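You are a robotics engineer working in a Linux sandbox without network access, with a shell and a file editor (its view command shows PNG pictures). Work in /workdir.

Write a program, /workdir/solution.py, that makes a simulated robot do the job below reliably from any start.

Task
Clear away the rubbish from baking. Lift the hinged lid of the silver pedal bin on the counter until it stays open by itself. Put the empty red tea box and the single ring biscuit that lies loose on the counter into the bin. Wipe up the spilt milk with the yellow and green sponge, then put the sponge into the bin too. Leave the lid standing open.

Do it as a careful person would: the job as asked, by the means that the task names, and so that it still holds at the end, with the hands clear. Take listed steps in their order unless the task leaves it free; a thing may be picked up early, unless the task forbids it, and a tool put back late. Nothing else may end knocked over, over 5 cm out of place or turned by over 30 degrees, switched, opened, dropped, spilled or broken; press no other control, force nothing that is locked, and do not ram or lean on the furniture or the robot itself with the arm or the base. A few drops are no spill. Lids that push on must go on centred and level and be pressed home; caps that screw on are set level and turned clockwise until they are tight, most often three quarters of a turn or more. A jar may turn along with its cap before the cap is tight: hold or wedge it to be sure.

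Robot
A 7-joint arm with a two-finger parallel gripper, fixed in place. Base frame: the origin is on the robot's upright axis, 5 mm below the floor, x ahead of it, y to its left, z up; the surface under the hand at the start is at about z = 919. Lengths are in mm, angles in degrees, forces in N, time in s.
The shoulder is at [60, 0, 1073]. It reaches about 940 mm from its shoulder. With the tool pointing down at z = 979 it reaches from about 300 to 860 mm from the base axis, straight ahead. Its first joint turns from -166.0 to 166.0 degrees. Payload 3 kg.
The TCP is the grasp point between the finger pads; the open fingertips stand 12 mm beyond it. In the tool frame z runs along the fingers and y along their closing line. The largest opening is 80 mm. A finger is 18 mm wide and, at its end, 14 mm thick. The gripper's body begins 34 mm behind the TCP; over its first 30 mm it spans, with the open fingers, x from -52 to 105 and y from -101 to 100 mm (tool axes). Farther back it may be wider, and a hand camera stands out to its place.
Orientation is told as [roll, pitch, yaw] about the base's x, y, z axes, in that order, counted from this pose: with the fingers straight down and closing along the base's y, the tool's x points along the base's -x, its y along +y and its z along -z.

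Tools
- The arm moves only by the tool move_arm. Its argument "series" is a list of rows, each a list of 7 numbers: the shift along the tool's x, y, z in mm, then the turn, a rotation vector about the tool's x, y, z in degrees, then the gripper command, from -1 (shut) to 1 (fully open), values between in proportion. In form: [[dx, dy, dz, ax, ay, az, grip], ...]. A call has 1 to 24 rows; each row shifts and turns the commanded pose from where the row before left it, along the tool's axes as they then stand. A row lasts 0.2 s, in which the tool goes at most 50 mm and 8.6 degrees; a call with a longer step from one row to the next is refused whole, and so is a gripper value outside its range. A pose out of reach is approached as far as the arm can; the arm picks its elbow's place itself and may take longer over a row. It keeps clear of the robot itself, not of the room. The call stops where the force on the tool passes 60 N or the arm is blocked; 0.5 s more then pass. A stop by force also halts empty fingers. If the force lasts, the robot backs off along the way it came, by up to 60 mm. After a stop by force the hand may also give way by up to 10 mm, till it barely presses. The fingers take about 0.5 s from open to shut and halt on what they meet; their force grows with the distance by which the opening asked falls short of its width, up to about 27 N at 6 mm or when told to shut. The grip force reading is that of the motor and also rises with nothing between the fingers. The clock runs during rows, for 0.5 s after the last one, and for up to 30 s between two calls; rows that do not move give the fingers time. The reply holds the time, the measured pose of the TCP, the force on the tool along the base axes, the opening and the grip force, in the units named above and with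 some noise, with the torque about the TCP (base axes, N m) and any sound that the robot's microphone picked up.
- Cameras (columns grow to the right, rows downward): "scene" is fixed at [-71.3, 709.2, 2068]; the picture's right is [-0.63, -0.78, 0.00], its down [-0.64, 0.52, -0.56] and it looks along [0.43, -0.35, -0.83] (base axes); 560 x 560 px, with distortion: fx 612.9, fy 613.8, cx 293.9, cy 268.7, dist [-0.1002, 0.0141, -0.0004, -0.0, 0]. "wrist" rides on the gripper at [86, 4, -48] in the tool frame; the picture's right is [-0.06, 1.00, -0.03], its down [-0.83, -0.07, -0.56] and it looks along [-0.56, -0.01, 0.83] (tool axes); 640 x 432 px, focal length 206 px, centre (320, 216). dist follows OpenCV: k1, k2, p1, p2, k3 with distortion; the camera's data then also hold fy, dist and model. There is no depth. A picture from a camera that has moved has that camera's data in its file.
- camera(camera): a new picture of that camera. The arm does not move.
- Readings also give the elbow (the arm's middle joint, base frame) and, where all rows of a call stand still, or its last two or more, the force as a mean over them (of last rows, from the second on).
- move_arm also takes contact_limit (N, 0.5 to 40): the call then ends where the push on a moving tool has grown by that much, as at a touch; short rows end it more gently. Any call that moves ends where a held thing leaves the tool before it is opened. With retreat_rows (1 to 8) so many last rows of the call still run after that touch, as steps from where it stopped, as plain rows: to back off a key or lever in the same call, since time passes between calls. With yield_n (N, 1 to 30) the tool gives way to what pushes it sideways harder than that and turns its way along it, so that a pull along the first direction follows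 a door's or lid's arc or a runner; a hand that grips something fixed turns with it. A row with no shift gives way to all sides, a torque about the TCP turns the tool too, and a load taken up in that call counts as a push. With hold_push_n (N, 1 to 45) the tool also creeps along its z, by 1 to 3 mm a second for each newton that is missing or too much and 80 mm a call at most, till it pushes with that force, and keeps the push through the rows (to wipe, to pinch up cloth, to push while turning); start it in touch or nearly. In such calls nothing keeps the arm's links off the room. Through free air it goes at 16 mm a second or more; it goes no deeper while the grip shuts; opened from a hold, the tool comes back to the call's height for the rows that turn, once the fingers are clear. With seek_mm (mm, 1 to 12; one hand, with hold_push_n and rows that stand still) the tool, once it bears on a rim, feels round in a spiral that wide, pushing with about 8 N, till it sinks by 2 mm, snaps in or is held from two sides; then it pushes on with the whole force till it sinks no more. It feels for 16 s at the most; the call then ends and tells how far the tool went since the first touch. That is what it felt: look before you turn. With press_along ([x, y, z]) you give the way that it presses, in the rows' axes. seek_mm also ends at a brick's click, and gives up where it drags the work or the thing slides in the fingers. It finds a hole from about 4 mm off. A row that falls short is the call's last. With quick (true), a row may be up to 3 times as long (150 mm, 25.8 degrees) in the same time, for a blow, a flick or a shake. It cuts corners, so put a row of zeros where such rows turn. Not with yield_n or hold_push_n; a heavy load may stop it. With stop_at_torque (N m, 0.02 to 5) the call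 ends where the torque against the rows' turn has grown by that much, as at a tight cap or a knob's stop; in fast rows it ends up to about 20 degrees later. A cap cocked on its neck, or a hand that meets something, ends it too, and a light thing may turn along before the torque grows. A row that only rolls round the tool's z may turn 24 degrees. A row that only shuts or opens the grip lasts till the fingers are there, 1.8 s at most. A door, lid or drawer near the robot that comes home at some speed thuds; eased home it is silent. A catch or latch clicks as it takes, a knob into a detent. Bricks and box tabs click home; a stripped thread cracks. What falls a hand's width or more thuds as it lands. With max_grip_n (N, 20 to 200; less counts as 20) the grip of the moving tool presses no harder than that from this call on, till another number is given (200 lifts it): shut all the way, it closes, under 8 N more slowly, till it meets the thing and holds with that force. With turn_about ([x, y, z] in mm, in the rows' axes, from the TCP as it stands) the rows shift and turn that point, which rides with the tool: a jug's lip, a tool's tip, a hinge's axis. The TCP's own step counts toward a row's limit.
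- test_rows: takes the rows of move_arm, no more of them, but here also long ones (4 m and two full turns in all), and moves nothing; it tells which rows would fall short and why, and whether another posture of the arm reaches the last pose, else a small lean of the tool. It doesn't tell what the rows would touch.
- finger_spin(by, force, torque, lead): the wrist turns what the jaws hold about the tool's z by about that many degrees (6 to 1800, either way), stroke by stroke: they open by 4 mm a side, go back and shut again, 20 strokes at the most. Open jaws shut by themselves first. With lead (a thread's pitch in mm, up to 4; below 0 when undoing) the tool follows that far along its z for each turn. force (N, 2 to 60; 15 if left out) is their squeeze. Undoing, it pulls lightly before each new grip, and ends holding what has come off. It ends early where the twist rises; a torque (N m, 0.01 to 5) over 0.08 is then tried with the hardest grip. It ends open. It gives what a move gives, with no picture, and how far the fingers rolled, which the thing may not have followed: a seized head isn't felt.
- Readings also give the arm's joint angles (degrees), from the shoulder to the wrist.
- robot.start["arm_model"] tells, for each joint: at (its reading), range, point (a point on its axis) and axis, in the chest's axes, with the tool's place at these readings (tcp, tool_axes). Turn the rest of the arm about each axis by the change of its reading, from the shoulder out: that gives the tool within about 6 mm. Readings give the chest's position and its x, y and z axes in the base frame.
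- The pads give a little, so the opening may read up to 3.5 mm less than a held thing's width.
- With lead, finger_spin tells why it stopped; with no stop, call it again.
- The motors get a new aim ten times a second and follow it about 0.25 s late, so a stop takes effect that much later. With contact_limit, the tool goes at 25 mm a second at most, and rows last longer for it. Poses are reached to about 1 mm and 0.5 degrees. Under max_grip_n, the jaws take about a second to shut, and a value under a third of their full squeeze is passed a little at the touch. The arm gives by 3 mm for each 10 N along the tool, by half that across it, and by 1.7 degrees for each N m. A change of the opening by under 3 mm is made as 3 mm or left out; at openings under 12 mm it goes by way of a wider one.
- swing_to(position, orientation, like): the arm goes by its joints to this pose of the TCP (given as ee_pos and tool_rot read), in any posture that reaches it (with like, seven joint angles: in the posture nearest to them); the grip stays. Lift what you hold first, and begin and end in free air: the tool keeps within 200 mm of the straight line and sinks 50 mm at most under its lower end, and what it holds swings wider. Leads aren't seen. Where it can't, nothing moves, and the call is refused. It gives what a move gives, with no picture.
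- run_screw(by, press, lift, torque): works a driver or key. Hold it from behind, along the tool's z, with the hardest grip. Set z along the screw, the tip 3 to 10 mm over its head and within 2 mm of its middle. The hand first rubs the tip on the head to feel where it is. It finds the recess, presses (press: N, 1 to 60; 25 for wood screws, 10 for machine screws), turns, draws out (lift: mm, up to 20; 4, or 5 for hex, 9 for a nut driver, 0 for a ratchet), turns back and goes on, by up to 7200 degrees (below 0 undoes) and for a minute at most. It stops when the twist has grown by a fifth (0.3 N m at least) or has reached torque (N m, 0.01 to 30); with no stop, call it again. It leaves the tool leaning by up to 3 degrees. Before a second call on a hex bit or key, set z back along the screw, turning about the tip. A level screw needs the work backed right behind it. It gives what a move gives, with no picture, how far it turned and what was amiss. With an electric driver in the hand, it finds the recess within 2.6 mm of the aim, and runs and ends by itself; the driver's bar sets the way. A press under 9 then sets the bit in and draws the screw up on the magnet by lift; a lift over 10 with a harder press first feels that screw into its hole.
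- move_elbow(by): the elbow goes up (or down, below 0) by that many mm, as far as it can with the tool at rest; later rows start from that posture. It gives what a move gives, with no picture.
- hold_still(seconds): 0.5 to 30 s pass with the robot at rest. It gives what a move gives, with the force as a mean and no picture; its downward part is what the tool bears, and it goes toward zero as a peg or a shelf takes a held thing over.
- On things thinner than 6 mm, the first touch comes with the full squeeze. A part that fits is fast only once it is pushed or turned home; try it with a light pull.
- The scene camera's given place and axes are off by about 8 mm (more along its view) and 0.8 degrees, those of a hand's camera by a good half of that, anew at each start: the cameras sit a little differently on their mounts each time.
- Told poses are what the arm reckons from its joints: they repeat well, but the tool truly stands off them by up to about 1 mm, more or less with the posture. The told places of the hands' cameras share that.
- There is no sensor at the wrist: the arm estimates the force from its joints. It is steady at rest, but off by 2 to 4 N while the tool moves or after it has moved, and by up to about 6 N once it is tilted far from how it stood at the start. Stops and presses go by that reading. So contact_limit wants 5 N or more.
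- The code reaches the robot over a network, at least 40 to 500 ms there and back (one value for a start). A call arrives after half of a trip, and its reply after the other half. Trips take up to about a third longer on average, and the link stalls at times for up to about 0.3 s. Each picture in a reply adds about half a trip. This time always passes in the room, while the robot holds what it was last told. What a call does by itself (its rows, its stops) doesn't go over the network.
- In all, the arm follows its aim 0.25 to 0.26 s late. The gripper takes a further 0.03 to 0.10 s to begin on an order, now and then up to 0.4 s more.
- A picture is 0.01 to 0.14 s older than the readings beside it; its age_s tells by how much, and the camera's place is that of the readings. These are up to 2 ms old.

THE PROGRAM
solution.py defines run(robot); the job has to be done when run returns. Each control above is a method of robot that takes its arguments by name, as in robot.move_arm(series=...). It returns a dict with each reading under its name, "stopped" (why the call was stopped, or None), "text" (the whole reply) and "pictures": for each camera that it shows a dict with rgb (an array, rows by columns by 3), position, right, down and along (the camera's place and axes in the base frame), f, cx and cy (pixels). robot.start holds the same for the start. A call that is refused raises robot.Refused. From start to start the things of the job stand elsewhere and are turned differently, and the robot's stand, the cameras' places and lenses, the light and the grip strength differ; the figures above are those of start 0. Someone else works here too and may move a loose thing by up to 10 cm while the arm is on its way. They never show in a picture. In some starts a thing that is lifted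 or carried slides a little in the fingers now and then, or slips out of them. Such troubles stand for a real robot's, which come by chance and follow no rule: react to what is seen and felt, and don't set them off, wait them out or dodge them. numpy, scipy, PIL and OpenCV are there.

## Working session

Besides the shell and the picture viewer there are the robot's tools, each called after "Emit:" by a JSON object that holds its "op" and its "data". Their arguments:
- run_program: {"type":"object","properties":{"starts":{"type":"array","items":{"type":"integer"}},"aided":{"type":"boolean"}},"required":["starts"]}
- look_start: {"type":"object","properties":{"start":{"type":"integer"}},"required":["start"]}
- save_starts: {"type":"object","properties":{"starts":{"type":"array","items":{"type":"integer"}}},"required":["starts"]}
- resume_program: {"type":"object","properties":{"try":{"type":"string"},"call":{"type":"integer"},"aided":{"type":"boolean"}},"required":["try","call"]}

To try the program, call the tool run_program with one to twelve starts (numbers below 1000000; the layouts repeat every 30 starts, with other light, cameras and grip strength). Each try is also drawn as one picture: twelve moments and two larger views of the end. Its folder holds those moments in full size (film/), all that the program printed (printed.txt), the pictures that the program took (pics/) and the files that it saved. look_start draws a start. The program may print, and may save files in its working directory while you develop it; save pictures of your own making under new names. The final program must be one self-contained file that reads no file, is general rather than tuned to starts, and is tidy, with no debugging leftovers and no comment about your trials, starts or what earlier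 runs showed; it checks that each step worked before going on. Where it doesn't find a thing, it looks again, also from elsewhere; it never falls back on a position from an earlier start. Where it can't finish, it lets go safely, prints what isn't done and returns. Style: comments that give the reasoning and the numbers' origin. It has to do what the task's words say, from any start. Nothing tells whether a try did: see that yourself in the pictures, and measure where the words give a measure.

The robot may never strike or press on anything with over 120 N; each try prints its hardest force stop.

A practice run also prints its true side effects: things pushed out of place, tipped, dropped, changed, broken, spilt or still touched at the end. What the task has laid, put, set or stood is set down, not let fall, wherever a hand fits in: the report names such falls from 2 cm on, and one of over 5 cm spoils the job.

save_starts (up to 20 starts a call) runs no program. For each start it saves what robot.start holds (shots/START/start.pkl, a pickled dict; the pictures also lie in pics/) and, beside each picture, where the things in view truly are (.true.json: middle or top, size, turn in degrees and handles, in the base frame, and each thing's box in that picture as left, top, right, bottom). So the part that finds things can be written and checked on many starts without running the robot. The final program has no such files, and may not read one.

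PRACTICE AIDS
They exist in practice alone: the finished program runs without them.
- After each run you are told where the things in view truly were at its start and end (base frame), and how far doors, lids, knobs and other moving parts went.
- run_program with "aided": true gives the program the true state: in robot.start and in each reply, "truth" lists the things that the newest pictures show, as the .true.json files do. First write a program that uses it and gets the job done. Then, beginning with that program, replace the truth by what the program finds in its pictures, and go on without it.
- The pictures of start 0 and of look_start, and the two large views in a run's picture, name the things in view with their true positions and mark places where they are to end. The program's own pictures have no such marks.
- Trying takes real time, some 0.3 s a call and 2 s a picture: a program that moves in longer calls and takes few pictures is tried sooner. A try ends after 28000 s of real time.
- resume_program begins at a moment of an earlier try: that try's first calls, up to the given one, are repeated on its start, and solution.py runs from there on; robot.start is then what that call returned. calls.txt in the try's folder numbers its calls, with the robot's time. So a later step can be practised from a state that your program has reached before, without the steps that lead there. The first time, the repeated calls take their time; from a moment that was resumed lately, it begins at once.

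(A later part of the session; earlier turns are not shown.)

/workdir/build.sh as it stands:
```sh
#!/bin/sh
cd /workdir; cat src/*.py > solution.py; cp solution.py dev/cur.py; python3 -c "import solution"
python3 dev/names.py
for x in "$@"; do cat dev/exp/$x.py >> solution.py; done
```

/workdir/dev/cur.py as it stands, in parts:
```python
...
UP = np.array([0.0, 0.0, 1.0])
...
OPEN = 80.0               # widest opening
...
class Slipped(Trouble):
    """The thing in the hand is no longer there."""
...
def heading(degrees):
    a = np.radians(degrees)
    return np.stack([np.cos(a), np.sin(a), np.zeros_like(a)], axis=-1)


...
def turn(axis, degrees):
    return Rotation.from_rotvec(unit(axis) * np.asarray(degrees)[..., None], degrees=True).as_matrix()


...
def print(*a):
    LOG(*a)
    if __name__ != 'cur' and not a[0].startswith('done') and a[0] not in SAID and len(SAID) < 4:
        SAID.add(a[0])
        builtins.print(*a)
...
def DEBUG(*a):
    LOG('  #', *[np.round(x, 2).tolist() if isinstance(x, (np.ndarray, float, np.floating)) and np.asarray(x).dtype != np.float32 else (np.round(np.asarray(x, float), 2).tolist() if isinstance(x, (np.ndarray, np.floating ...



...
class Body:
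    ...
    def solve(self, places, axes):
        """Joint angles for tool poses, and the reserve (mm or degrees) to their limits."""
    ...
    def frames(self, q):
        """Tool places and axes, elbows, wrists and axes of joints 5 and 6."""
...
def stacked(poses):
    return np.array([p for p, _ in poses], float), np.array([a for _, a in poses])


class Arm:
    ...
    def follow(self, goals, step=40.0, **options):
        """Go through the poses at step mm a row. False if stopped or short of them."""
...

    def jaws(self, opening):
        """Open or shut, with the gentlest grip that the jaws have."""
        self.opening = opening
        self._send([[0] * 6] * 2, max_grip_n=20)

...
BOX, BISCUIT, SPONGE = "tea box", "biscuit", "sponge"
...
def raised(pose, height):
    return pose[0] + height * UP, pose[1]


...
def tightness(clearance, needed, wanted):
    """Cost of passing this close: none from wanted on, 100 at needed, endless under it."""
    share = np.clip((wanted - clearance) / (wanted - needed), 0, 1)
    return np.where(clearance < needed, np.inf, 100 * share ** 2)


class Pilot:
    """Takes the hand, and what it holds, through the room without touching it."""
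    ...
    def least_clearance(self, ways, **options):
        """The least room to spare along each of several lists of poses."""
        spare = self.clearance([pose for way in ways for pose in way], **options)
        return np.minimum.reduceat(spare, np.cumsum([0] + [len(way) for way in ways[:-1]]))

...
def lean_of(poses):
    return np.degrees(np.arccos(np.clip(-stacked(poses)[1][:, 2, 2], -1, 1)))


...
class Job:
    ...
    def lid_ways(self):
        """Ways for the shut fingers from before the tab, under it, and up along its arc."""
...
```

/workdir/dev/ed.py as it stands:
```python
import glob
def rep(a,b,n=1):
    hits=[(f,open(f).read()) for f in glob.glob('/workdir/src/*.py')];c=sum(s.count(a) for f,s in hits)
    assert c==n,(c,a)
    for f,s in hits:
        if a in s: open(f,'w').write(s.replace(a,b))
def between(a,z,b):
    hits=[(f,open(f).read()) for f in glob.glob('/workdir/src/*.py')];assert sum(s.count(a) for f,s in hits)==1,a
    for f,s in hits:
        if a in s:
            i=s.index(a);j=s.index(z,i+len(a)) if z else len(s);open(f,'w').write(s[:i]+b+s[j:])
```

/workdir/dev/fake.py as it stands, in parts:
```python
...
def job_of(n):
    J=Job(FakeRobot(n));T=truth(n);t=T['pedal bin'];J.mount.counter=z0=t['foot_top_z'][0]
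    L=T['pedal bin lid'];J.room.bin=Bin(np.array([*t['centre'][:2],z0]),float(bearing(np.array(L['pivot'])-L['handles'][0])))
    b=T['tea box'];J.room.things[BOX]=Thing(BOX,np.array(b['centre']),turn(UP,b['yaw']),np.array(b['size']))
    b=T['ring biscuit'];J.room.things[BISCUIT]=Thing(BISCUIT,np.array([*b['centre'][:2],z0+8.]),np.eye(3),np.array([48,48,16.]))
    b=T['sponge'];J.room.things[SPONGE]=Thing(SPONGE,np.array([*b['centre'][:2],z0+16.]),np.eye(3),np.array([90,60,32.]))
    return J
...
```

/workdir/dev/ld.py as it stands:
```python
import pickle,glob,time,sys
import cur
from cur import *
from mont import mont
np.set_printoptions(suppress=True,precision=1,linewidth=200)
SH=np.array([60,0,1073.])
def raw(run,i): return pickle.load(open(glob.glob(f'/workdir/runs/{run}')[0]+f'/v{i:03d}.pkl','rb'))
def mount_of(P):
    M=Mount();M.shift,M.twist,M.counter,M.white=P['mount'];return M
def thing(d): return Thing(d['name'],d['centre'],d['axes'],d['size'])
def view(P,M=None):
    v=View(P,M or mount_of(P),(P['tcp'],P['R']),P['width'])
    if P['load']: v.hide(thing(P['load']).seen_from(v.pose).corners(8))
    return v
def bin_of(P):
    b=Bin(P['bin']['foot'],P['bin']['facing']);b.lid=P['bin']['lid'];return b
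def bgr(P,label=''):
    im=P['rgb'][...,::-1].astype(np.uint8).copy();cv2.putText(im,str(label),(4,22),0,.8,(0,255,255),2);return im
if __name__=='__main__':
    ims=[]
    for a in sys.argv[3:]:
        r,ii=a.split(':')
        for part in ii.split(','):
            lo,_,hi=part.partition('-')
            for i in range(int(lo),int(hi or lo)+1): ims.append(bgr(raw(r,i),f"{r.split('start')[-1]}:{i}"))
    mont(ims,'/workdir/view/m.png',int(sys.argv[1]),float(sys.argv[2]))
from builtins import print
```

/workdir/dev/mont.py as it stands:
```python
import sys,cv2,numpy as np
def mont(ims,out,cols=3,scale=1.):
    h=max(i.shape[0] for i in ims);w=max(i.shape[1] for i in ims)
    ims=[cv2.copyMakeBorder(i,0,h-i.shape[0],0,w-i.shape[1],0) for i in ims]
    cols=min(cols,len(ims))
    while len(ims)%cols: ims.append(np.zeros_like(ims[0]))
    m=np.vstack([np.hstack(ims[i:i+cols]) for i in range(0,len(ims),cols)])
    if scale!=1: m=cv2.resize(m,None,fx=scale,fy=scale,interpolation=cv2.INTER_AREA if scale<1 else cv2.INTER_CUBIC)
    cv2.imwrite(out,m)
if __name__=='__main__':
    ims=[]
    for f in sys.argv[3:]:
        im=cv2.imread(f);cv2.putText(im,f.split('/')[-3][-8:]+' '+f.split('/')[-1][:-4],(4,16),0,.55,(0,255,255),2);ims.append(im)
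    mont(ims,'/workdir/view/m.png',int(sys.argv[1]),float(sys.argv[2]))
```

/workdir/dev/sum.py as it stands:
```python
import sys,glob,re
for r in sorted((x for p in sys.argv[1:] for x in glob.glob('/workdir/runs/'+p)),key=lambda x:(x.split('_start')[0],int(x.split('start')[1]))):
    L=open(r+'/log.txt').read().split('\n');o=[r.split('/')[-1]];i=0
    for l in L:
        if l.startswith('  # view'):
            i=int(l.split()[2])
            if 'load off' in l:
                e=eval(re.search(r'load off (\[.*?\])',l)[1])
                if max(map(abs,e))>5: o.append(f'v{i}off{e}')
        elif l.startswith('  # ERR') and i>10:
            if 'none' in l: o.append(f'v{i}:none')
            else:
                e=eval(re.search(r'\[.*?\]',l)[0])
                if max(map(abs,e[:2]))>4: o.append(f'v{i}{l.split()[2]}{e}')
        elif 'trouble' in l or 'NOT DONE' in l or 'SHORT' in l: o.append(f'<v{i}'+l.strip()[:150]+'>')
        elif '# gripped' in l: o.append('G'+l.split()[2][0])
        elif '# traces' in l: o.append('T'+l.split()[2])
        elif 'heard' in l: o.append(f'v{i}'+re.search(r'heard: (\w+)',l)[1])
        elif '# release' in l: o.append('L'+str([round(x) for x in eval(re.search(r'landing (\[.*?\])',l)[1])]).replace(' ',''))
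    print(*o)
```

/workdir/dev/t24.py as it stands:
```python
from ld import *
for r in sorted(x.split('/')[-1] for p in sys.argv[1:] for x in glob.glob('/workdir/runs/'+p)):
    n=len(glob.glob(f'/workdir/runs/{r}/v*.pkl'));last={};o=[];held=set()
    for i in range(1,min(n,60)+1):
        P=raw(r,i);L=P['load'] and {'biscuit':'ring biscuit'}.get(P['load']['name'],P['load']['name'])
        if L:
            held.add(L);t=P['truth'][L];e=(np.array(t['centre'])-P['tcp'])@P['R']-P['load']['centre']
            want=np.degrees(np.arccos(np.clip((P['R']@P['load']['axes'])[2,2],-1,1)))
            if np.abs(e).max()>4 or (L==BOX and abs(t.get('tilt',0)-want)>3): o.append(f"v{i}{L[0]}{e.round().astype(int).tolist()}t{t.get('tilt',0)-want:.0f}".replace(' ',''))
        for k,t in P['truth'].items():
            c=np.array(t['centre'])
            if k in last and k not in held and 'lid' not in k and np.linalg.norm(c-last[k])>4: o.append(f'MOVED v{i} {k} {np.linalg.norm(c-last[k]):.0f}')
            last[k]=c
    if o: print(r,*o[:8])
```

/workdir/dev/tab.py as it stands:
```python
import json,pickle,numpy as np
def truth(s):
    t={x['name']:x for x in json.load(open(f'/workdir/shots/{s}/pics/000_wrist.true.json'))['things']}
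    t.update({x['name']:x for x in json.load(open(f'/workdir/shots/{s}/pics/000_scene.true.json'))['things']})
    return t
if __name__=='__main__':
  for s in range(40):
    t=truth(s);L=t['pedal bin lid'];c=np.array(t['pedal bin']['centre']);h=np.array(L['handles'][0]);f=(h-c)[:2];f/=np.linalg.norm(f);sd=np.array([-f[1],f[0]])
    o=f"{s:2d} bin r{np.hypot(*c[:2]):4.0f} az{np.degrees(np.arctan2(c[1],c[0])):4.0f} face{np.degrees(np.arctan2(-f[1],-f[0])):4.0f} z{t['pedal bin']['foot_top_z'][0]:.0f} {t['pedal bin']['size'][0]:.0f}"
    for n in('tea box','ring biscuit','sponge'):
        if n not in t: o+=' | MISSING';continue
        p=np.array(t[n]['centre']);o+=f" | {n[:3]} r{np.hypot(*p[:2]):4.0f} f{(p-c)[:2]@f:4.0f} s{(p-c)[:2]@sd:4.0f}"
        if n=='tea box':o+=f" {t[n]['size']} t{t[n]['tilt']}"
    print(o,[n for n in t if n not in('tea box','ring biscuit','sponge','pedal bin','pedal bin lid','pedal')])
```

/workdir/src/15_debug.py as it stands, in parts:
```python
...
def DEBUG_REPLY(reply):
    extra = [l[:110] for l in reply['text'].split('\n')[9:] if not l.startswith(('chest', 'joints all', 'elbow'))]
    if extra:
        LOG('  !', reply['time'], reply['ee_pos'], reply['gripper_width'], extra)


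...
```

```bash
cd /workdir; ls runs/036_start49 | grep -v "^v0"; grep -n "33[0-9]\.[0-9]" runs/036_start49/calls.txt | cut -c1-260; grep -n "ERR bin\|mount" runs/036_start49/log.txt | head -4; python3 - <<'EOF'
import pickle,numpy as np
P=pickle.load(open('/workdir/runs/036_start49/v037.pkl','rb'))
print((np.array(P['position'])-P['tcp'])@P['R'], P['bin']['foot'], P['truth']['pedal bin'], P['tcp'])
EOF
cd dev; python3 ld.py 2 1 036_start49:37-37 036_start49:44-44
```

```text
calls.txt
film
film.png
log.txt
pics
printed.txt
solution.py
129:129 331.0 s move_arm
130:130 333.6 s move_arm
131:131 334.9 s move_arm
132:132 335.3 s camera
133:133 337.0 s move_arm
134:134 337.4 s camera
135:135 338.8 s move_arm
29:  # mount [5.85, -1.14, -5.4] [-0.19, 0.81, -0.23] 905.87
30:  # ERR bin [-0.38, 2.0, 0.87] -0.05
34:  # ERR bin [-0.38, 1.38, 0.87] -0.11
40:  # ERR bin [-1.0, 1.38, 0.87] -0.55
[ 83.46411594  -2.93710739 -45.44727441] [663.625      75.        905.8689589] {'name': 'pedal bin', 'centre': [664.0, 73.0, 1078.0], 'size': [250.0, 250.0, 345.0], 'yaw': -76.0, 'tilt': 0, 'foot_top_z': [905.0, 1250.0]} [ 661.1   68.4 1207.9]
```

View /workdir/view/m.png

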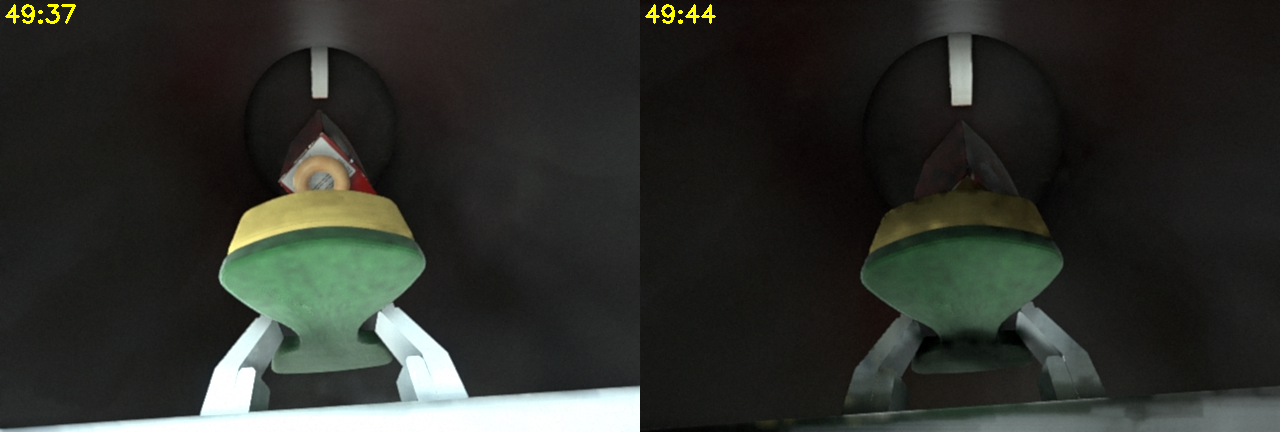

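```bash
cd /workdir; grep -H -B3 "left the tool" runs/*/log.txt | cut -c1-200; grep -l "left the tool\|slipped" runs/*/printed.txt; cd dev; python3 t24.py '02[4-9]*' '03*'
```

```text
runs/024_start5/log.txt-  # view 18 174.4 [55.5, -3.3, 23.6, 113.0, 1.6, 69.9, -79.3] load off [3.6, 0.1, -0.9] 90 69.2 16.2
runs/024_start5/log.txt-  # release [-1.97, 1.2, 199.0, 55.0, 0.0, 0.0] landing [0.0, 0.0, 24.0] -99.09
runs/024_start5/log.txt-  # way in 5.51 23.29 7.78 [30.0, 30.0, 0.0, 0.0]
runs/024_start5/log.txt:  ! 177.9 [143.3, 460.8, 1332.0] 51.8 ['heard: thud', 'stopped in row 9: the held thing left the tool; the commanded pose is now the measured one']
--
runs/028_start10/log.txt-  # ERR tea box [-2.53, 1.01, 0.25] [-1.36, -0.59, 0.41] 2 0
runs/028_start10/log.txt-  # gripped tea box 64.0 16.0 64.41
runs/028_start10/log.txt-  # view 15 128.7 [10.1, 38.5, 22.5, 84.2, 8.2, 36.6, -46.3] load off [0.2, -2.1, 0.2] 0 64.0 16.3
runs/028_start10/log.txt:  ! 134.9 [637.7, 400.5, 1102.1] 52.1 ['stopped in row 24: the held thing left the tool; the commanded pose is now the measured one']
--
runs/029_start10/log.txt-  # tea box 0.77 [0.77, 0.15, 0.0]
runs/029_start10/log.txt-  # ERR tea box [-2.72, 0.64, -0.01] [-1.5, -0.65, 0.98] 2 0
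runs/029_start10/log.txt-  # gripped tea box 64.0 16.1 64.35
runs/029_start10/log.txt:  ! 132.7 [743.8, 392.8, 1003.8] 53.5 ['stopped in row 4: the held thing left the tool; the commanded pose is now the measured one']
--
runs/029_start10/log.txt-  # ERR tea box [-2.21, 1.13, -0.09] [-1.5, -0.65, 0.83] 2 0
runs/029_start10/log.txt-  # gripped tea box 63.7 16.3 64.35
runs/029_start10/log.txt-  # view 17 154.5 [10.2, 36.8, 21.5, 86.7, 9.6, 35.3, -46.5] load off [-0.3, -1.6, 0.0] 1 63.7 16.7
runs/029_start10/log.txt:  ! 160.7 [635.8, 399.5, 1099.9] 49.7 ['stopped in row 24: the held thing left the tool; the commanded pose is now the measured one']
--
runs/029_start5/log.txt-  # tea box 0.75 [0.75, 0.0, 0.13]
runs/029_start5/log.txt-  # ERR tea box [-2.62, 0.54, 0.13] [-2.29, -0.84, 0.95] 2 0
runs/029_start5/log.txt-  # gripped tea box 69.5 16.4 69.16
runs/029_start5/log.txt:  ! 132.5 [711.5, -158.4, 1007.5] 61.8 ['stopped in row 3: the held thing left the tool; the commanded pose is now the measured one']
--
runs/029_start5/log.txt-  # ERR tea box [-2.2, 1.14, -0.05] [-2.44, -0.91, 0.58] 2 0
runs/029_start5/log.txt-  # gripped tea box 69.5 16.6 69.09
runs/029_start5/log.txt-  # view 17 155.0 [-15.5, 15.1, -3.8, 113.2, 40.2, 41.7, -84.8] load off [-0.8, -1.3, 1.7] 0 69.2 16.3
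runs/029_start5/log.txt:  ! 158.8 [715.9, -93.7, 1159.2] 52.0 ['heard: thud', 'stopped in row 13: the held thing left the tool; the commanded pose is now the measured one']
--
runs/029_start8/log.txt-  # view 18 164.2 [20.9, -3.9, -27.9, 117.2, -1.7, 66.2, -57.6] load off [0.0, -0.0, -1.1] 90 70.4 16.7
runs/029_start8/log.txt-  # release [-0.42, -1.29, 199.0, 13.75, 0.0, 0.0] landing [0.0, 0.0, 24.0] -71.15
runs/029_start8/log.txt-  # way in 6.5 27.32 6.61 [30.0, 30.0, 10.0, 0.0]
runs/029_start8/log.txt:  ! 167.6 [593.7, 153.4, 1225.8] 52.7 ['heard: thud', 'stopped in row 8: the held thing left the tool; the commanded pose is now the measured one']
--
runs/036_start46/log.txt-  # gripped tea box 66.6 18.0 67.78
runs/036_start46/log.txt-  # release [9.84, 8.03, 199.0, 43.75, 0.0, 0.0] landing [0.0, 0.0, 24.0] -62.57
runs/036_start46/log.txt-  # way in 6.5 29.26 10.3 [30.0, 30.0, 0.0, 0.0]
runs/036_start46/log.txt:  ! 170.3 [469.5, -443.0, 1120.0] 53.7 ['stopped in row 4: the held thing left the tool; the commanded pose is now the measured one']
runs/011_start0/printed.txt
runs/024_start5/printed.txt
runs/028_start10/printed.txt
runs/029_start10/printed.txt
runs/029_start5/printed.txt
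runs/029_start8/printed.txt
runs/036_start46/printed.txt
024_start1 MOVED v14 tea box 52
029_start10 MOVED v15 tea box 9 MOVED v18 sponge 30
029_start5 MOVED v15 tea box 26 v25t[6,-1,3]t4 v26t[6,-1,3]t4
030_start16 v21t[12,1,25]t-7
030_start29 MOVED v25 ring biscuit 75
030_start7 MOVED v25 ring biscuit 124
031_start12 v19t[0,0,5]t-0 v20t[0,-1,6]t-1 v21t[-1,-1,5]t-0
031_start16 v19t[4,-1,3]t2 v20t[4,0,3]t2 v21t[4,0,3]t3
032_start15 v18t[-5,0,0]t0 v19t[-4,0,0]t-1 v20t[-5,1,1]t-0 v21t[-4,1,0]t-0
034_start16 MOVED v14 tea box 115 MOVED v33 sponge 129
035_start21 v33s[-1,0,4]t-22
035_start24 MOVED v14 tea box 95 v17t[-3,1,0]t-4
036_start27 MOVED v14 tea box 67
036_start55 MOVED v14 tea box 61
```

```bash
cd /workdir; ls runs | tail -8; grep -n "def feel\|def follow\|def move\b\|def move(" src/*.py; grep -n "contact_limit" src/*.py; ls dev/exp
```

```text
035_start24
035_start26
036_start27
036_start28
036_start44
036_start46
036_start49
036_start55
src/20_arm.py:152:    def follow(self, goals, step=40.0, **options):
src/20_arm.py:166:    def move(self, goals, step=40.0, **options):
src/70_job.py:196:        if not arm.follow([under], step=5, contact_limit=8):
src/70_job.py:200:        if not arm.follow(arc, step=20, contact_limit=20):
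src/70_job.py:325:        arm.follow([grip], step=5, contact_limit=6)
src/70_job.py:353:        if self.arm.follow([raised(down, 6)], step=5, contact_limit=6):
src/70_job.py:354:            self.arm.follow([raised(down, -8)], step=1.5, contact_limit=5)
src/70_job.py:385:        arm.follow(arc, step=5, contact_limit=8)
src/70_job.py:423:        arm.follow([raised(presses[best], 8)], step=5, contact_limit=6)
src/70_job.py:424:        arm.follow([raised(presses[best], 0 if hooked else -10)], step=1.5, contact_limit=5)
src/70_job.py:426:        arm.follow([(arm.place + shift, arm.axes)], step=5, contact_limit=20)
src/70_job.py:538:            if arm.follow([inside], step=5, contact_limit=6):
src/70_job.py:540:                arm.follow([release], step=5, contact_limit=6)
src/70_job.py:601:            arm.follow([raised(first, -3)], step=3, contact_limit=5)
src/70_job.py:630:            arm.follow(ways[np.argmax(pilot.least_clearance(ways, without=["counter"]))], step=25, contact_limit=10)
drag1.py
```

```bash
cd /workdir/dev && python3 - <<'EOF'
from ed import *
rep('''    def jaws(self, opening):''','''    def feel(self, goal, limit=6):
        """Go slowly to the goal; False if something is in the way. The force is only an
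        estimate, off by up to 4 N, so a touch counts once a second go gets no farther."""
        for _ in range(4):
            before = self.place
            if self.follow([goal], step=5, contact_limit=limit):
                return True
            if np.linalg.norm(self.place - before) < 5:
                break
        return False

    def jaws(self, opening):''')
rep('''if not arm.follow([under], step=5, contact_limit=8):''','''if not arm.feel(under):''')
rep('''        arm.follow([grip], step=5, contact_limit=6)
''','''        arm.feel(grip)
''')
rep('''if self.arm.follow([raised(down, 6)], step=5, contact_limit=6):''','''if self.arm.feel(raised(down, 6)):''')
rep('''        arm.follow([raised(presses[best], 8)], step=5, contact_limit=6)
''','''        arm.feel(raised(presses[best], 8))
''')
rep('''            if arm.follow([inside], step=5, contact_limit=6):
                way_out.append(inside)
                arm.follow([release], step=5, contact_limit=6)
''','''            if arm.feel(inside):
                way_out.append(inside)
                arm.feel(release)
''')
rep('''            arm.follow([raised(first, -3)], step=3, contact_limit=5)
''','''            arm.feel(first)
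''')
rep('''    def feel(self, goal, limit=6):''','''    def feel(self, goal):''')
rep('''contact_limit=limit''','''contact_limit=6''')
EOF
cd ..; cat > dev/exp/drop.py <<'EOF'


# dev only: the jaws are opened once for each named thing on its way to the bin / while looking at the milk
import random, os
_R = random.Random(os.urandom(8))
_LEFT = {BOX: 1, BISCUIT: 1, SPONGE: 1}
_travel = Pilot.travel
def travel(self, goal):
    load = self.load
    if load is not None and _LEFT.get(load.name):
        _LEFT[load.name] -= 1
        move = self.arm.move
        def cut(goals, **o):
            self.arm.move = move
            k = max(1, int(len(goals) * _R.uniform(0.35, 1.0)))
            move(goals[:k], **o)
            if load.name == SPONGE:
                move([(self.arm.place + 150 * UP, turn(heading(_R.uniform(0, 360)), 25) @ self.arm.axes)])
            DEBUG('INJECT drop', load.name, self.arm.place - self.mount.counter * UP, lean_of([self.arm.pose]))
            self.arm.jaws(OPEN)
            raise Slipped('injected drop')
        self.arm.move = cut
    return _travel(self, goal)
Pilot.travel = travel
EOF
./build.sh drop
```

```text
(no output)
```

Emit:
{"op": "run_program", "data": {"starts": [30,31,32,33], "aided": true}}

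```text
start 30: the program ran to its end; ended at 433 s after 202 calls; force stops 0; side effects: none; picture: runs/037_start30/film.png
truly, at the start (base frame, mm): pedal bin lid middle [335.0, 554.0, 1282.0], turned to -0.0 degrees (shut 0.0, open 94.0); ring biscuit middle [559.0, 159.0, 926.0], turned 114.0 degrees; pedal bin middle [335.0, 554.0, 1092.0], turned -27.0 degrees; tea box middle [819.0, 157.0, 957.0], turned 119.0 degrees; sponge middle [512.0, -10.0, 936.0]
truly, at the end (base frame, mm): pedal bin lid middle [398.0, 678.0, 1394.0], turned to 89.8 degrees (shut 0.0, open 94.0); pedal bin middle [335.0, 554.0, 1092.0], turned -27.0 degrees; tea box middle [332.0, 561.0, 1008.0], turned -10.0 degrees; sponge middle [339.0, 549.0, 1102.0]
truly, parts that move: pedal bin lid turns from 0 (shut) to 94 (open) degrees: -0 at the start, -0 to 89.8 on the way, 89.8 at the end; pedal turns from 0 (shut) to 6 (open) degrees: -0 at the start, -0 to -0 on the way, -0 at the end; spice drawer slides from 0 (shut) to 380 (open) mm: 0 at the start, 0 to 0 on the way, 0 at the end
  trouble: injected drop

start 31: the program ran to its end; ended at 594 s after 254 calls; force stops 0; side effects: sponge was dropped, not set down; sponge was let fall 10 cm into its place; picture: runs/037_start31/film.png
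truly, at the start (base frame, mm): pedal bin lid middle [617.0, 13.0, 1276.0], turned to -0.0 degrees (shut 0.0, open 94.0); ring biscuit middle [334.0, -279.0, 920.0], turned 102.0 degrees; pedal bin middle [618.0, 13.0, 1085.0], turned -83.0 degrees; tea box middle [466.0, -435.0, 951.0], turned -171.0 degrees; sponge middle [561.0, -288.0, 929.0]; pedal middle [469.0, -5.0, 952.0], turned to -0.0 degrees (shut 0.0, open 6.0); glass mixing bowl middle [769.0, -329.0, 963.0], turned -141.0 degrees
truly, at the end (base frame, mm): pedal bin lid middle [757.0, 30.0, 1388.0], turned to 90.4 degrees (shut 0.0, open 94.0); pedal bin middle [618.0, 13.0, 1085.0], turned -83.0 degrees
truly, parts that move: pedal bin lid turns from 0 (shut) to 94 (open) degrees: -0 at the start, -0 to 90.4 on the way, 90.4 at the end; pedal turns from 0 (shut) to 6 (open) degrees: -0 at the start, -0 to -0 on the way, -0 at the end; spice drawer slides from 0 (shut) to 380 (open) mm: 0 at the start, 0 to 0 on the way, 0 at the end; dial turns from 0 (shut) to 355 (open) degrees: 0 at the start, 0 to 0 on the way, 0 at the end
  trouble: the arm did not get there (stopped in row 16: the arm was blocked (arm near the robot's body); the commanded pose is now the measured one)
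  trouble: injected drop
  trouble: it is not seen
NOT DONE: put the tea box into the bin: it is not seen

start 32: the program ran to its end; ended at 686 s after 274 calls; force stops 0; side effects: sponge was dropped, not set down; sponge was laid on the spill, not wiped over it; sponge was let fall 18 cm into its place; picture: runs/037_start32/film.png
truly, at the start (base frame, mm): pedal bin lid middle [455.0, 486.0, 1280.0], turned to -0.0 degrees (shut 0.0, open 94.0); ring biscuit middle [542.0, 308.0, 924.0], turned 132.0 degrees; pedal bin middle [455.0, 487.0, 1089.0], turned -52.0 degrees; tea box middle [682.0, 161.0, 958.0], turned 65.0 degrees; sponge middle [436.0, 84.0, 933.0]
truly, at the end (base frame, mm): pedal bin lid middle [565.0, 572.0, 1392.0], turned to 89.7 degrees (shut 0.0, open 94.0); ring biscuit middle [444.0, 486.0, 1095.0], turned -41.0 degrees; pedal bin middle [455.0, 487.0, 1089.0], turned -52.0 degrees; tea box middle [445.0, 474.0, 1014.0], turned 86.0 degrees; sponge middle [555.0, 243.0, 933.0]
truly, parts that move: pedal bin lid turns from 0 (shut) to 94 (open) degrees: -0 at the start, -0 to 89.7 on the way, 89.7 at the end; pedal turns from 0 (shut) to 6 (open) degrees: -0 at the start, -0 to -0 on the way, -0 at the end; spice drawer slides from 0 (shut) to 380 (open) mm: 0 at the start, 0 to 0 on the way, 0 at the end; kitchen scale tare button slides from 0 (shut) to 2 (open) mm: -0 at the start, -0 to -0 on the way, -0 at the end
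  trouble: injected drop
  trouble: it is not seen
NOT DONE: wipe up the milk: it is not seen
NOT DONE: put the sponge into the bin: it is not seen

start 33: the program ran to its end; ended at 582 s after 244 calls; force stops 0; side effects: none; picture: runs/037_start33/film.png
truly, at the start (base frame, mm): pedal bin lid middle [335.0, 581.0, 1276.0], turned to -0.0 degrees (shut 0.0, open 94.0); ring biscuit middle [480.0, 306.0, 920.0], turned 139.0 degrees; pedal bin middle [336.0, 582.0, 1085.0], turned -58.0 degrees; tea box middle [584.0, 97.0, 955.0], turned 169.0 degrees; sponge middle [295.0, 151.0, 929.0]
truly, at the end (base frame, mm): pedal bin lid middle [454.0, 656.0, 1388.0], turned to 90.2 degrees (shut 0.0, open 94.0); pedal bin middle [336.0, 582.0, 1085.0], turned -58.0 degrees; sponge middle [335.0, 583.0, 1111.0]
truly, parts that move: pedal bin lid turns from 0 (shut) to 94 (open) degrees: -0 at the start, -0 to 90.2 on the way, 90.2 at the end; pedal turns from 0 (shut) to 6 (open) degrees: -0 at the start, -0 to -0 on the way, -0 at the end; spice drawer slides from 0 (shut) to 380 (open) mm: 0 at the start, 0 to 0 on the way, 0 at the end
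  trouble: injected drop
```

```bash
cd /workdir && python3 dev/sum.py '037*'; grep -H "INJECT\|plan\|drag \|roll" runs/037*/log.txt | cut -c1-150 | sed 's/runs.037_//;s/.log.txt//'
```

```text
037_start30 Gt Gt L[0,0,24] v17thud <v17trouble: injected drop> Gt Gt L[0,0,24] Gb L[3,-3,157] v30thud <v30trouble: injected drop> Gb L[3,-3,157] Gs v40thud <v40trouble: injected drop> Gs T0.0 L[3,-5,173]
037_start31 <v11trouble: the arm did not get there (stopped in row 16: the arm was blocked (arm near the robot's body); the commanded pose is now the measured one)> Gt Gt L[0,0,24] v18thud <v18trouble: injected drop> v18thud v19:none v20:none v26:none v27:none v28:none v34:none v35:none v36:none <v36trouble: it is not seen> <v36NOT DONE: put the tea box into the bin: it is not seen> Gb L[0,0,24] v38thud <v38trouble: injected drop> Gb Gb L[0,0,24] <v49trouble: the hand met something on its way into the bin> Gb L[0,0,24] v55thud Gs v60thud <v60trouble: injected drop> Gs T0.0 L[2,4,41] v69thud
037_start32 v14tea[5.56, 1.1, -1.77] Gt Gt L[0,0,24] v19thud <v19trouble: injected drop> Gt Gt L[0,0,24] v28off[-1.1, -0.5, 7.9] Gb Gb L[-7,-1,174] v36thud <v36trouble: injected drop> Gb Gb L[-7,-1,174] Gs v49thud <v49trouble: injected drop> v50:none v51:none v57:none v58:none v59:none v65:none v66:none v67:none <v67trouble: it is not seen> <v67NOT DONE: wipe up the milk: it is not seen> v68:none v69:none v75:none v76:none v77:none v83:none v84:none v85:none <v85trouble: it is not seen> <v85NOT DONE: put the sponge into the bin: it is not seen>
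037_start33 Gt Gt L[0,0,24] v17thud <v17trouble: injected drop> v20:none v21tea[-2.85, -12.19, -10.92] Gt Gt L[0,0,24] Gb L[-3,4,170] v38thud <v38trouble: injected drop> Gb L[-3,4,170] Gs v48thud <v48trouble: injected drop> Gs T0.0 L[0,0,189]
start30:  # plan -137.68 [0.0, 90.0] [689.8, 23.17, 994.76] hover 6.0 15.23 54
start30:  # INJECT drop tea box [608.2, 222.8, 330.37] [12.94]
start30:  # plan -152.65 [15.0, 75.0] [457.98, 120.21, 1037.86] hover 6.0 22.5 124
start30:  # INJECT drop biscuit [514.8, 275.1, 248.77] [5.49]
start30:  # INJECT drop sponge [417.3, 159.6, 214.57] [24.44]
start31:  # plan -223.78 [60.0, 30.0] [448.95, -422.94, 1047.59] hover 6.0 19.96 24
start31:  # INJECT drop tea box [518.6, -233.1, 452.05] [9.63]
start31:  # INJECT drop biscuit [481.6, -132.4, 378.55] [10.23]
start31:  # plan -83.06 [12.0, 12.0] [419.0, -389.93, 929.16] hover 28.0 20.62 16
start31:  # INJECT drop sponge [477.4, -245.2, 224.65] [24.84]
start32:  # plan -218.83 [37.0, 53.0] [633.46, 67.67, 1050.6] hover 6.0 24.27 12
start32:  # plan -182.53 [37.0, 53.0] [633.58, 67.4, 1050.3] hover 6.0 11.68 12
start32:  # INJECT drop tea box [514.5, 239.7, 460.52] [23.4]
start32:  # plan -223.46 [60.0, 30.0] [629.92, 59.4, 1051.33] hover 6.0 26.83 0
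start32:  # plan 74.72 [36.0, 36.0] [690.0, 176.96, 933.98] hover 6.0 8.76 3
start32:  # INJECT drop biscuit [546.1, 289.2, 307.32] [0.73]
start32:  # plan -138.0 [36.0, 36.0] [690.76, 177.06, 933.98] hover 6.0 26.41 172
start32:  # INJECT drop sponge [452.4, 147.5, 211.82] [24.86]
start33:  # plan -219.32 [37.0, 53.0] [598.26, 80.73, 1042.62] hover 6.0 67.33 0
start33:  # INJECT drop tea box [574.2, 220.2, 295.77] [9.83]
start33:  # roll 39.51 [48.0]
start33:  # drag [-112.58, -65.0, 0.0] 13.71 19.73 12.0 0
start33:  # plan inf [60.0, 30.0] [629.48, 181.08, 1042.48] hover 6.0 -7.54 0
start33:  # drag [-91.92, -91.92, 0.0] 49.53 7.57 6.0 0
start33:  # roll 39.56 [48.0]
start33:  # plan -173.59 [37.0, 53.0] [627.94, 189.02, 1042.48] hover 6.0 10.17 3
start33:  # INJECT drop biscuit [444.6, 360.4, 331.17] [1.04]
start33:  # INJECT drop sponge [418.2, 248.4, 223.77] [25.01]
```

```bash
cd /workdir && grep -v "^  # \(mouth\|lid\|milk\|ring\|bowl\|sponge\)" runs/037_start31/log.txt | cut -c1-170 | sed -n '/done: open/,/NOT DONE/p' | awk 'NR<60'
```

```text
done: open the lid
  ! 149.8 [458.9, -436.2, 1212.7] 80.0 ['stops so far: 1']
  # view 14 149.8 [-42.7, 7.7, -5.3, 87.3, 0.7, 87.9, -0.8]
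  # tea box 0.8 [0.8, 0.0, 0.26]
  # ERR tea box [-1.66, -1.19, -0.88] [-3.46, -1.91, -0.86] 2 0
  # plan -223.78 [60.0, 30.0] [448.95, -422.94, 1047.59] hover 6.0 19.96 24
  ! 157.6 [340.2, -457.7, 1011.5] 80.0 ['stops so far: 1']
  ! 158.6 [339.5, -456.1, 984.9] 80.0 ['stops so far: 1']
  # view 15 158.6 [-54.9, 7.4, -19.3, 132.0, 75.5, 65.3, 46.1]
  # tea box 0.76 [0.76, 0.0, 0.0]
  # ERR tea box [-1.16, -1.69, -0.54] [-2.72, -1.57, -0.19] 2 0
  # tea box 0.78 [0.78, 0.0, 0.0]
  # ERR tea box [-1.16, -1.69, -0.62] [-2.57, -1.5, -0.34] 2 0
  ! 160.7 [339.7, -456.4, 985.5] 80.0 ['stops so far: 1']
  ! 164.7 [404.7, -445.5, 947.5] 80.0 ['stops so far: 1']
  ! 166.6 [403.7, -445.8, 947.5] 69.4 ['stops so far: 1']
  # gripped tea box 69.4 16.9 69.5
  ! 170.4 [449.8, -423.5, 1053.8] 69.4 ['stops so far: 1']
  ! 171.3 [448.5, -423.4, 1054.3] 69.4 ['stops so far: 1']
  ! 173.1 [448.4, -423.4, 1051.1] 69.4 ['stops so far: 1', 'stopped in row 5: the force on the tool changed by as much as was asked; the commanded pose now lies on the ro
  # down [-0.61, 0.1, 2.98]
  # view 16 173.1 [-32.0, 1.9, -9.2, 123.2, -37.2, 50.1, 93.0] load off [0.4, -1.0, 1.3] 90 69.4 16.5
  ! 175.1 [448.4, -423.4, 1051.2] 79.4 ['stops so far: 1']
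  ! 176.7 [461.8, -388.2, 1116.3] 79.4 ['stops so far: 1']
  ! 180.3 [444.6, -421.6, 1212.0] 79.4 ['stops so far: 1']
  # view 17 180.3 [-34.8, 3.5, -13.4, 92.9, 1.0, 86.3, -1.0]
  # tea box 0.74 [0.42, 0.42, 0.74]
  # ERR tea box [-0.43, 0.43, -0.2] [-0.5, -0.52, 0.18] 0 90
  ! 184.3 [444.4, -431.2, 1131.6] 79.4 ['stops so far: 1']
  # view 18 184.3 [-33.1, 3.4, -15.6, 105.4, 0.9, 71.6, 61.8]
  # tea box 0.72 [0.0, 0.0, 0.72]
  # ERR tea box [1.11, -0.47, -0.57] [-1.24, -0.87, 0.48] 0 90
  # tea box 0.72 [0.0, 0.0, 0.72]
  # ERR tea box [1.11, -0.47, -0.57] [-1.24, -0.87, 0.41] 0 90
  ! 186.4 [445.9, -431.2, 1130.8] 79.4 ['stops so far: 1']
  ! 190.2 [445.2, -432.8, 1055.5] 79.4 ['stops so far: 1']
  ! 192.2 [445.1, -432.8, 1055.5] 69.4 ['stops so far: 1']
  # gripped tea box 69.4 17.6 70.13
  ! 193.5 [446.6, -431.9, 1095.3] 69.4 ['stops so far: 1']
  # release [10.29, 7.68, 199.0, 37.5, 0.0, 0.0] landing [0.0, 0.0, 24.0] -46.89
  # way in 3.5 38.88 10.16 [15.0, 15.0, 0.0, 0.0]
  ! 199.8 [518.3, -243.7, 1356.6] 69.4 ['stops so far: 1']
  ! 200.8 [518.6, -233.1, 1365.1] 69.4 ['stops so far: 1']
  # INJECT drop tea box [518.6, -233.1, 452.05] [9.63]
  ! 202.0 [518.6, -233.2, 1365.1] 80.0 ['heard: thud, click', 'stops so far: 1']
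  trouble: injected drop
  ! 203.1 [518.6, -233.2, 1365.1] 80.0 ['heard: thud', 'stops so far: 1']
  ! 204.3 [518.6, -233.3, 1365.1] 80.0 ['stops so far: 1']
  ! 206.2 [513.4, -234.0, 1212.2] 80.0 ['stops so far: 1']
  # view 19 206.2 [-20.2, -7.7, -6.5, 106.0, -0.9, 84.2, 0.1]
  # tea box 0 [0, 0, 0]
  # ERR tea box none; true [153.0, 290.0, 34.0]
  ! 209.9 [471.5, -266.0, 1176.5] 80.0 ['stops so far: 1']
  # view 20 209.9 [-20.8, -16.0, -14.5, 121.4, 8.0, 70.1, -70.7]
  # tea box 0 [0, 0, 0]
  # ERR tea box none; true [153.0, 290.0, 34.0]
  ! 216.1 [479.1, 132.4, 1353.8] 80.0 ['stops so far: 1']
  ! 221.1 [159.2, 363.5, 1420.3] 80.0 ['stops so far: 1']
  # view 21 222.2 [24.1, -14.9, 39.9, 74.5, 5.0, 128.0, -25.0]
```

```bash
cd /workdir && sed -i "s/'chest', 'joints all', 'elbow'/'chest', 'joints all', 'elbow', 'stops so'/" src/15_debug.py; grep -v "^  # \(mouth\|lid \|milk\|ring\|bowl\|sponge\|tea\|ERR\|bin\)\|stops so far: 1'\]" runs/037_start31/log.txt | cut -c1-200 | sed -n '1,/done: open/p;/view 4[5-9]/,/view 50/p' | head -50; cd dev; python3 ld.py 4 0.6 037_start33:18-25 037_start32:50-51 037_start32:57-58
```

```text
  # view 1 5.1 [-30.4, -11.6, -21.9, 74.0, -7.0, 128.5, -10.3]
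  # view 2 8.4 [-18.9, 10.8, -12.1, 47.4, -2.1, 133.6, -17.3]
  # view 3 11.8 [-3.8, -10.2, 1.5, 73.6, 3.8, 128.3, 14.7]
  # view 4 15.3 [14.5, 10.9, 18.1, 47.3, 0.5, 133.6, 17.8]
  # view 5 19.1 [26.2, -12.5, 27.9, 74.5, 1.7, 127.7, -21.1]
  # view 6 22.4 [56.0, 15.2, 51.8, 45.9, -16.4, 135.8, -7.4]
  # view 7 48.9 [-8.8, -23.2, -26.4, 129.2, -3.8, 69.6, -70.4]
  # view 8 52.8 [-29.9, -50.2, -2.7, 159.2, -2.8, 48.9, 1.7]
  # view 9 56.5 [-43.3, -18.0, 8.5, 125.1, 5.4, 74.2, 64.9]
  # view 10 61.2 [-39.7, 30.5, 10.7, 66.5, -4.0, 116.5, 2.5]
  # mount [-2.17, -4.98, 3.42] [0.19, 0.03, 0.36] 913.05
  # view 11 83.8 [-27.2, -35.4, 13.1, 97.6, 13.1, 97.0, -11.7]
  ! 95.3 [425.1, -11.6, 1313.5] 0.0 ['stops so far: 1', "stopped in row 16: the arm was blocked (arm near the robot's body); the commanded pose is now the measured one"]
  trouble: the arm did not get there (stopped in row 16: the arm was blocked (arm near the robot's body); the commanded pose is now the measured one)
  # view 12 102.5 [-31.7, -35.5, 15.2, 96.9, 15.3, 98.2, -13.7]
  # view 13 145.1 [-23.9, -34.6, 11.7, 97.2, 11.2, 96.9, -10.4]
done: open the lid
  # view 45 367.2 [-11.6, 2.3, -36.0, 126.9, 1.7, 51.2, -78.5]
  # gripped biscuit 48.4 16.9 50.5
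  # release [-4.18, 5.29, 159.25, 133.75, 9.38, 10.5] landing [0.0, 0.0, 24.0] -813.3
  # way in 3.07 24.54 6.13 [10.61, 10.61, 9.57, 12.37]
  # view 46 384.9 [7.0, -22.5, -21.4, 106.3, 2.6, 92.6, -149.5] load off [-1.6, -1.1, 1.6] 11 48.4 16.5
  # view 47 389.2 [12.9, 1.6, -15.0, 84.5, 9.8, 94.8, -137.3] load off [-1.6, -1.4, 1.3] 9 48.4 16.3
  ! 394.8 [614.5, 18.8, 1214.3] 48.4 ['stops so far: 1', 'stopped in row 2: the force on the tool changed by as much as was asked; the commanded pose now lies on the ro']
  # view 48 395.8 [12.3, 4.4, -14.7, 90.9, 10.1, 93.3, -138.1] load off [-1.6, -0.3, 1.2] 12 48.4 16.3
  # view 49 398.2 [12.0, 2.0, -14.3, 84.0, 10.2, 95.3, -137.4] load off [-1.4, -0.5, 1.4] 10 48.4 16.6
  trouble: the hand met something on its way into the bin
  ! 413.0 [420.0, -392.3, 927.0] 48.4 ['stops so far: 1', 'stopped in row 7: the force on the tool changed by as much as was asked; the commanded pose now lies on the ro']
  # down [0.74, -0.23, -0.55]
  # view 50 413.0 [-15.1, 10.9, -32.4, 130.0, 8.9, 41.3, -83.6] load off [-1.9, -0.9, 1.3] 0 48.4 16.2
```

View /workdir/view/m.png

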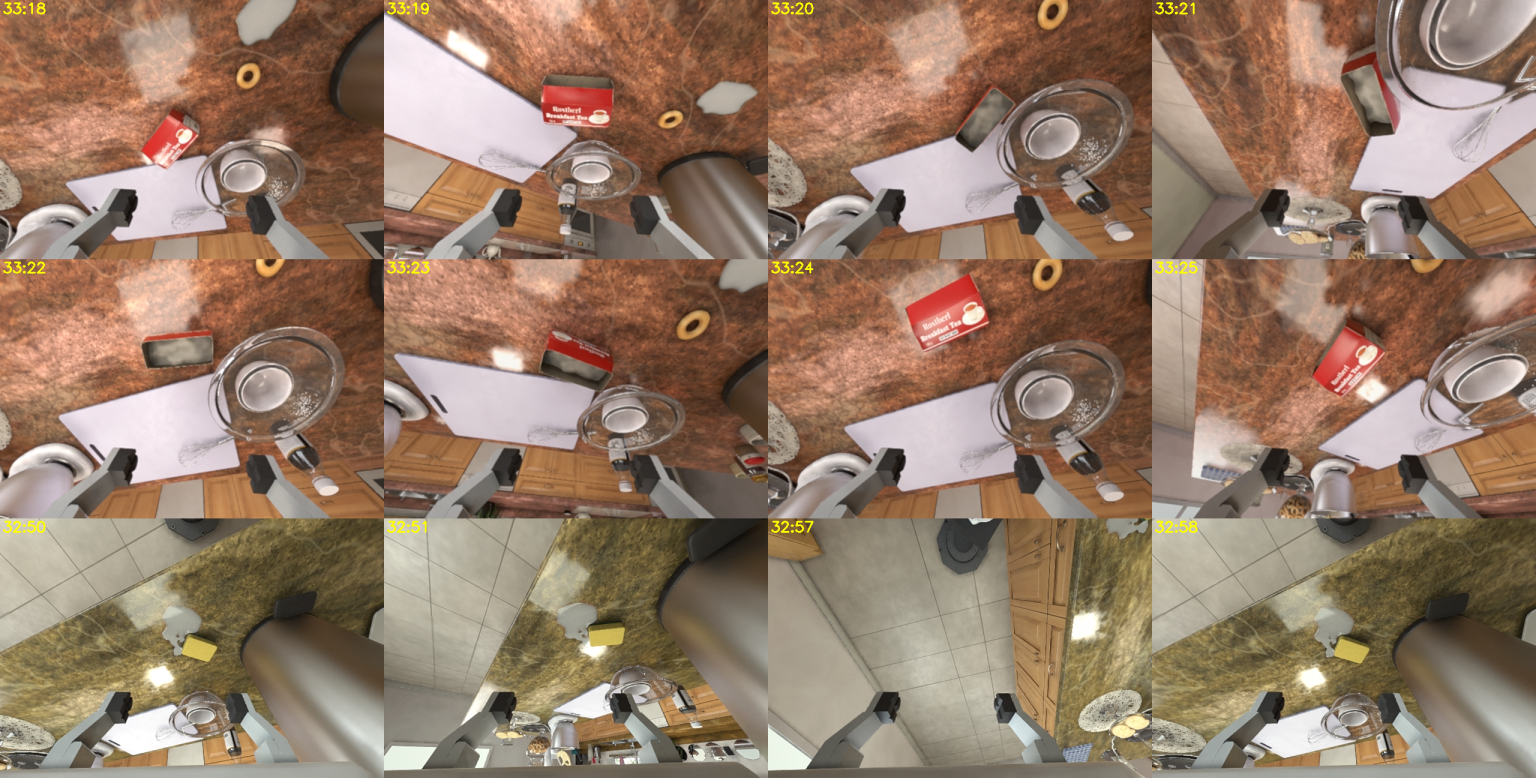

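```bash
cd /workdir && grep -l "near the robot" runs/*/log.txt runs/*/printed.txt; grep -h "near the robot" runs/*/log.txt | grep '!' | cut -c1-120; grep "lid way" runs/*start1/log.txt runs/037_start31/log.txt; sed -n 24,42p runs/037_start31/calls.txt | tr '\n' ';'; cd dev; cat > t28.py <<'EOF'
from fake import *
for n in range(30):
    J=job_of(n);J.arm.width=0
    costs,angles,ways=zip(*J.lid_ways())
    costs=costs+tightness(J.pilot.least_clearance(ways,without=["lid"],touching=["bin"]),3,8)
    w=ways[np.argmin(costs)]
    q,r=J.pilot.body.solve(*stacked(w)); e=J.pilot.body.frames(q)[2]
    i=e[:,0].argmin()
    print(n,J.room.bin.foot[:2].round(),lean_of(w[:1]).round(),q[0].round().astype(int).tolist(),'elbow',e[0].round(),i)
EOF
python3 t28.py; python3 -c "
from PIL import Image
import glob
f=sorted(glob.glob('/workdir/runs/037_start31/film/*'));print(f[:3],f[-2:])"
```

```text
runs/037_start31/log.txt
runs/037_start31/printed.txt
  ! 95.3 [425.1, -11.6, 1313.5] 0.0 ['stops so far: 1', "stopped in row 16: the arm was blocked (arm near the robot's bo
runs/024_start1/log.txt:  # lid way 90 4.4
runs/025_start1/log.txt:  # lid way 90 4.4
runs/029_start1/log.txt:  # lid way 90 4.4
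runs/037_start31/log.txt:  # lid way 90 4.4
runs/037_start31/log.txt:  # lid way 90 4.4
24 61.7 s camera;25 80.7 s move_arm;26 82.7 s move_arm;27 83.8 s move_elbow;28 84.2 s camera;29 90.4 s move_arm;30 95.3 s move_arm;31 96.9 s move_arm;32 100.7 s move_arm;33 102.5 s move_elbow;34 103.0 s camera;35 109.2 s move_arm;36 114.7 s move_arm;37 115.7 s move_elbow;38 118.5 s move_arm;39 136.4 s move_arm;40 138.2 s move_arm;41 139.7 s move_arm;42 142.9 s move_arm;0 [335. 554.] [48.] [64, -48, 0, 155, 0, 26, 1] elbow [ -20. -162. 1345.] 0
1 [618.  13.] [55.] [-2, -64, 0, 166, 19, 24, -22] elbow [-186.    9. 1287.] 0
2 [455. 487.] [55.] [57, -45, 0, 153, -41, 23, 50] elbow [ -30. -137. 1355.] 0
3 [336. 582.] [55.] [88, -28, 0, 137, -59, 52, 86] elbow [  57.  -78. 1390.] 2
4 [433. 484.] [48.] [51, -50, 0, 156, 5, 26, -7] elbow [ -57. -147. 1340.] 0
5 [478. 479.] [48.] [51, -44, 0, 152, -13, 24, 17] elbow [ -40. -125. 1358.] 0
6 [598.   2.] [55.] [-2, -70, 0, 167, 10, 28, -12] elbow [-207.    9. 1261.] 0
7 [611. 450.] [55.] [53, -22, 0, 133, -60, 37, 79] elbow [  36.  -32. 1397.] 0
8 [274. 653.] [55.] [80, -30, 0, 141, -53, 27, 65] elbow [  45.  -88. 1388.] 0
9 [413. 519.] [55.] [53, -46, 0, 156, 31, 17, -37] elbow [ -41. -135. 1353.] 0
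10 [173. 675.] [55.] [79, -33, 0, 147, 42, 15, -48] elbow [  40. -101. 1383.] 0
11 [375. 510.] [55.] [59, -54, 0, 161, -10, 18, 12] elbow [ -46. -176. 1327.] 0
12 [ 76. 640.] [55.] [103, -37, 0, 146, -56, 36, 73] elbow [  87. -121. 1375.] 18
13 [454. 468.] [55.] [58, -47, 0, 155, -46, 26, 56] elbow [ -33. -148. 1349.] 0
14 [330. 496.] [55.] [61, -63, 0, 165, 2, 23, -2] elbow [ -57. -213. 1292.] 0
15 [290. 604.] [55.] [91, -29, 0, 138, -60, 50, 86] elbow [  62.  -80. 1390.] 1
16 [701. -70.] [48.] [-7, -42, 0, 153, 9, 21, -11] elbow [ -88.   20. 1363.] 0
17 [476. 491.] [55.] [48, -42, 0, 154, 32, 16, -37] elbow [ -42. -113. 1362.] 0
18 [482. 512.] [55.] [62, -34, 0, 143, -55, 33, 70] elbow [  11.  -94. 1382.] 0
19 [664.  73.] [48.] [3, -49, 0, 157, 18, 26, -23] elbow [-126.  -10. 1341.] 0
20 [400. 454.] [55.] [68, -56, 0, 158, -46, 37, 60] elbow [ -20. -198. 1320.] 1
21 [508. 421.] [48.] [45, -49, 0, 156, -10, 26, 13] elbow [ -68. -130. 1344.] 0
22 [477. 498.] [48.] [53, -40, 0, 150, -20, 24, 25] elbow [ -25. -114. 1367.] 0
23 [682.  94.] [48.] [9, -46, 0, 154, -2, 24, 3] elbow [-107.  -26. 1353.] 0
24 [512. 427.] [48.] [44, -47, 0, 156, -4, 23, 5] elbow [ -66. -122. 1348.] 0
25 [357. 543.] [55.] [48, -43, 0, 150, 53, 35, -69] elbow [ -43. -113. 1362.] 0
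26 [399. 521.] [55.] [59, -48, 0, 158, -24, 17, 28] elbow [ -33. -152. 1347.] 0
27 [ 55. 662.] [55.] [97, -37, 0, 147, -46, 24, 56] elbow [  75. -123. 1375.] 18
28 [391. 460.] [55.] [65, -58, 0, 159, -38, 32, 48] elbow [ -37. -204. 1309.] 0
29 [188. 688.] [55.] [106, -7, 0, 114, -58, 67, 94] elbow [  48.   39. 1397.] 0
['/workdir/runs/037_start31/film/00_0s.png', '/workdir/runs/037_start31/film/01_40s.png', '/workdir/runs/037_start31/film/02_61s.png'] ['/workdir/runs/037_start31/film/10_490s.png', '/workdir/runs/037_start31/film/11_594s.png']
```

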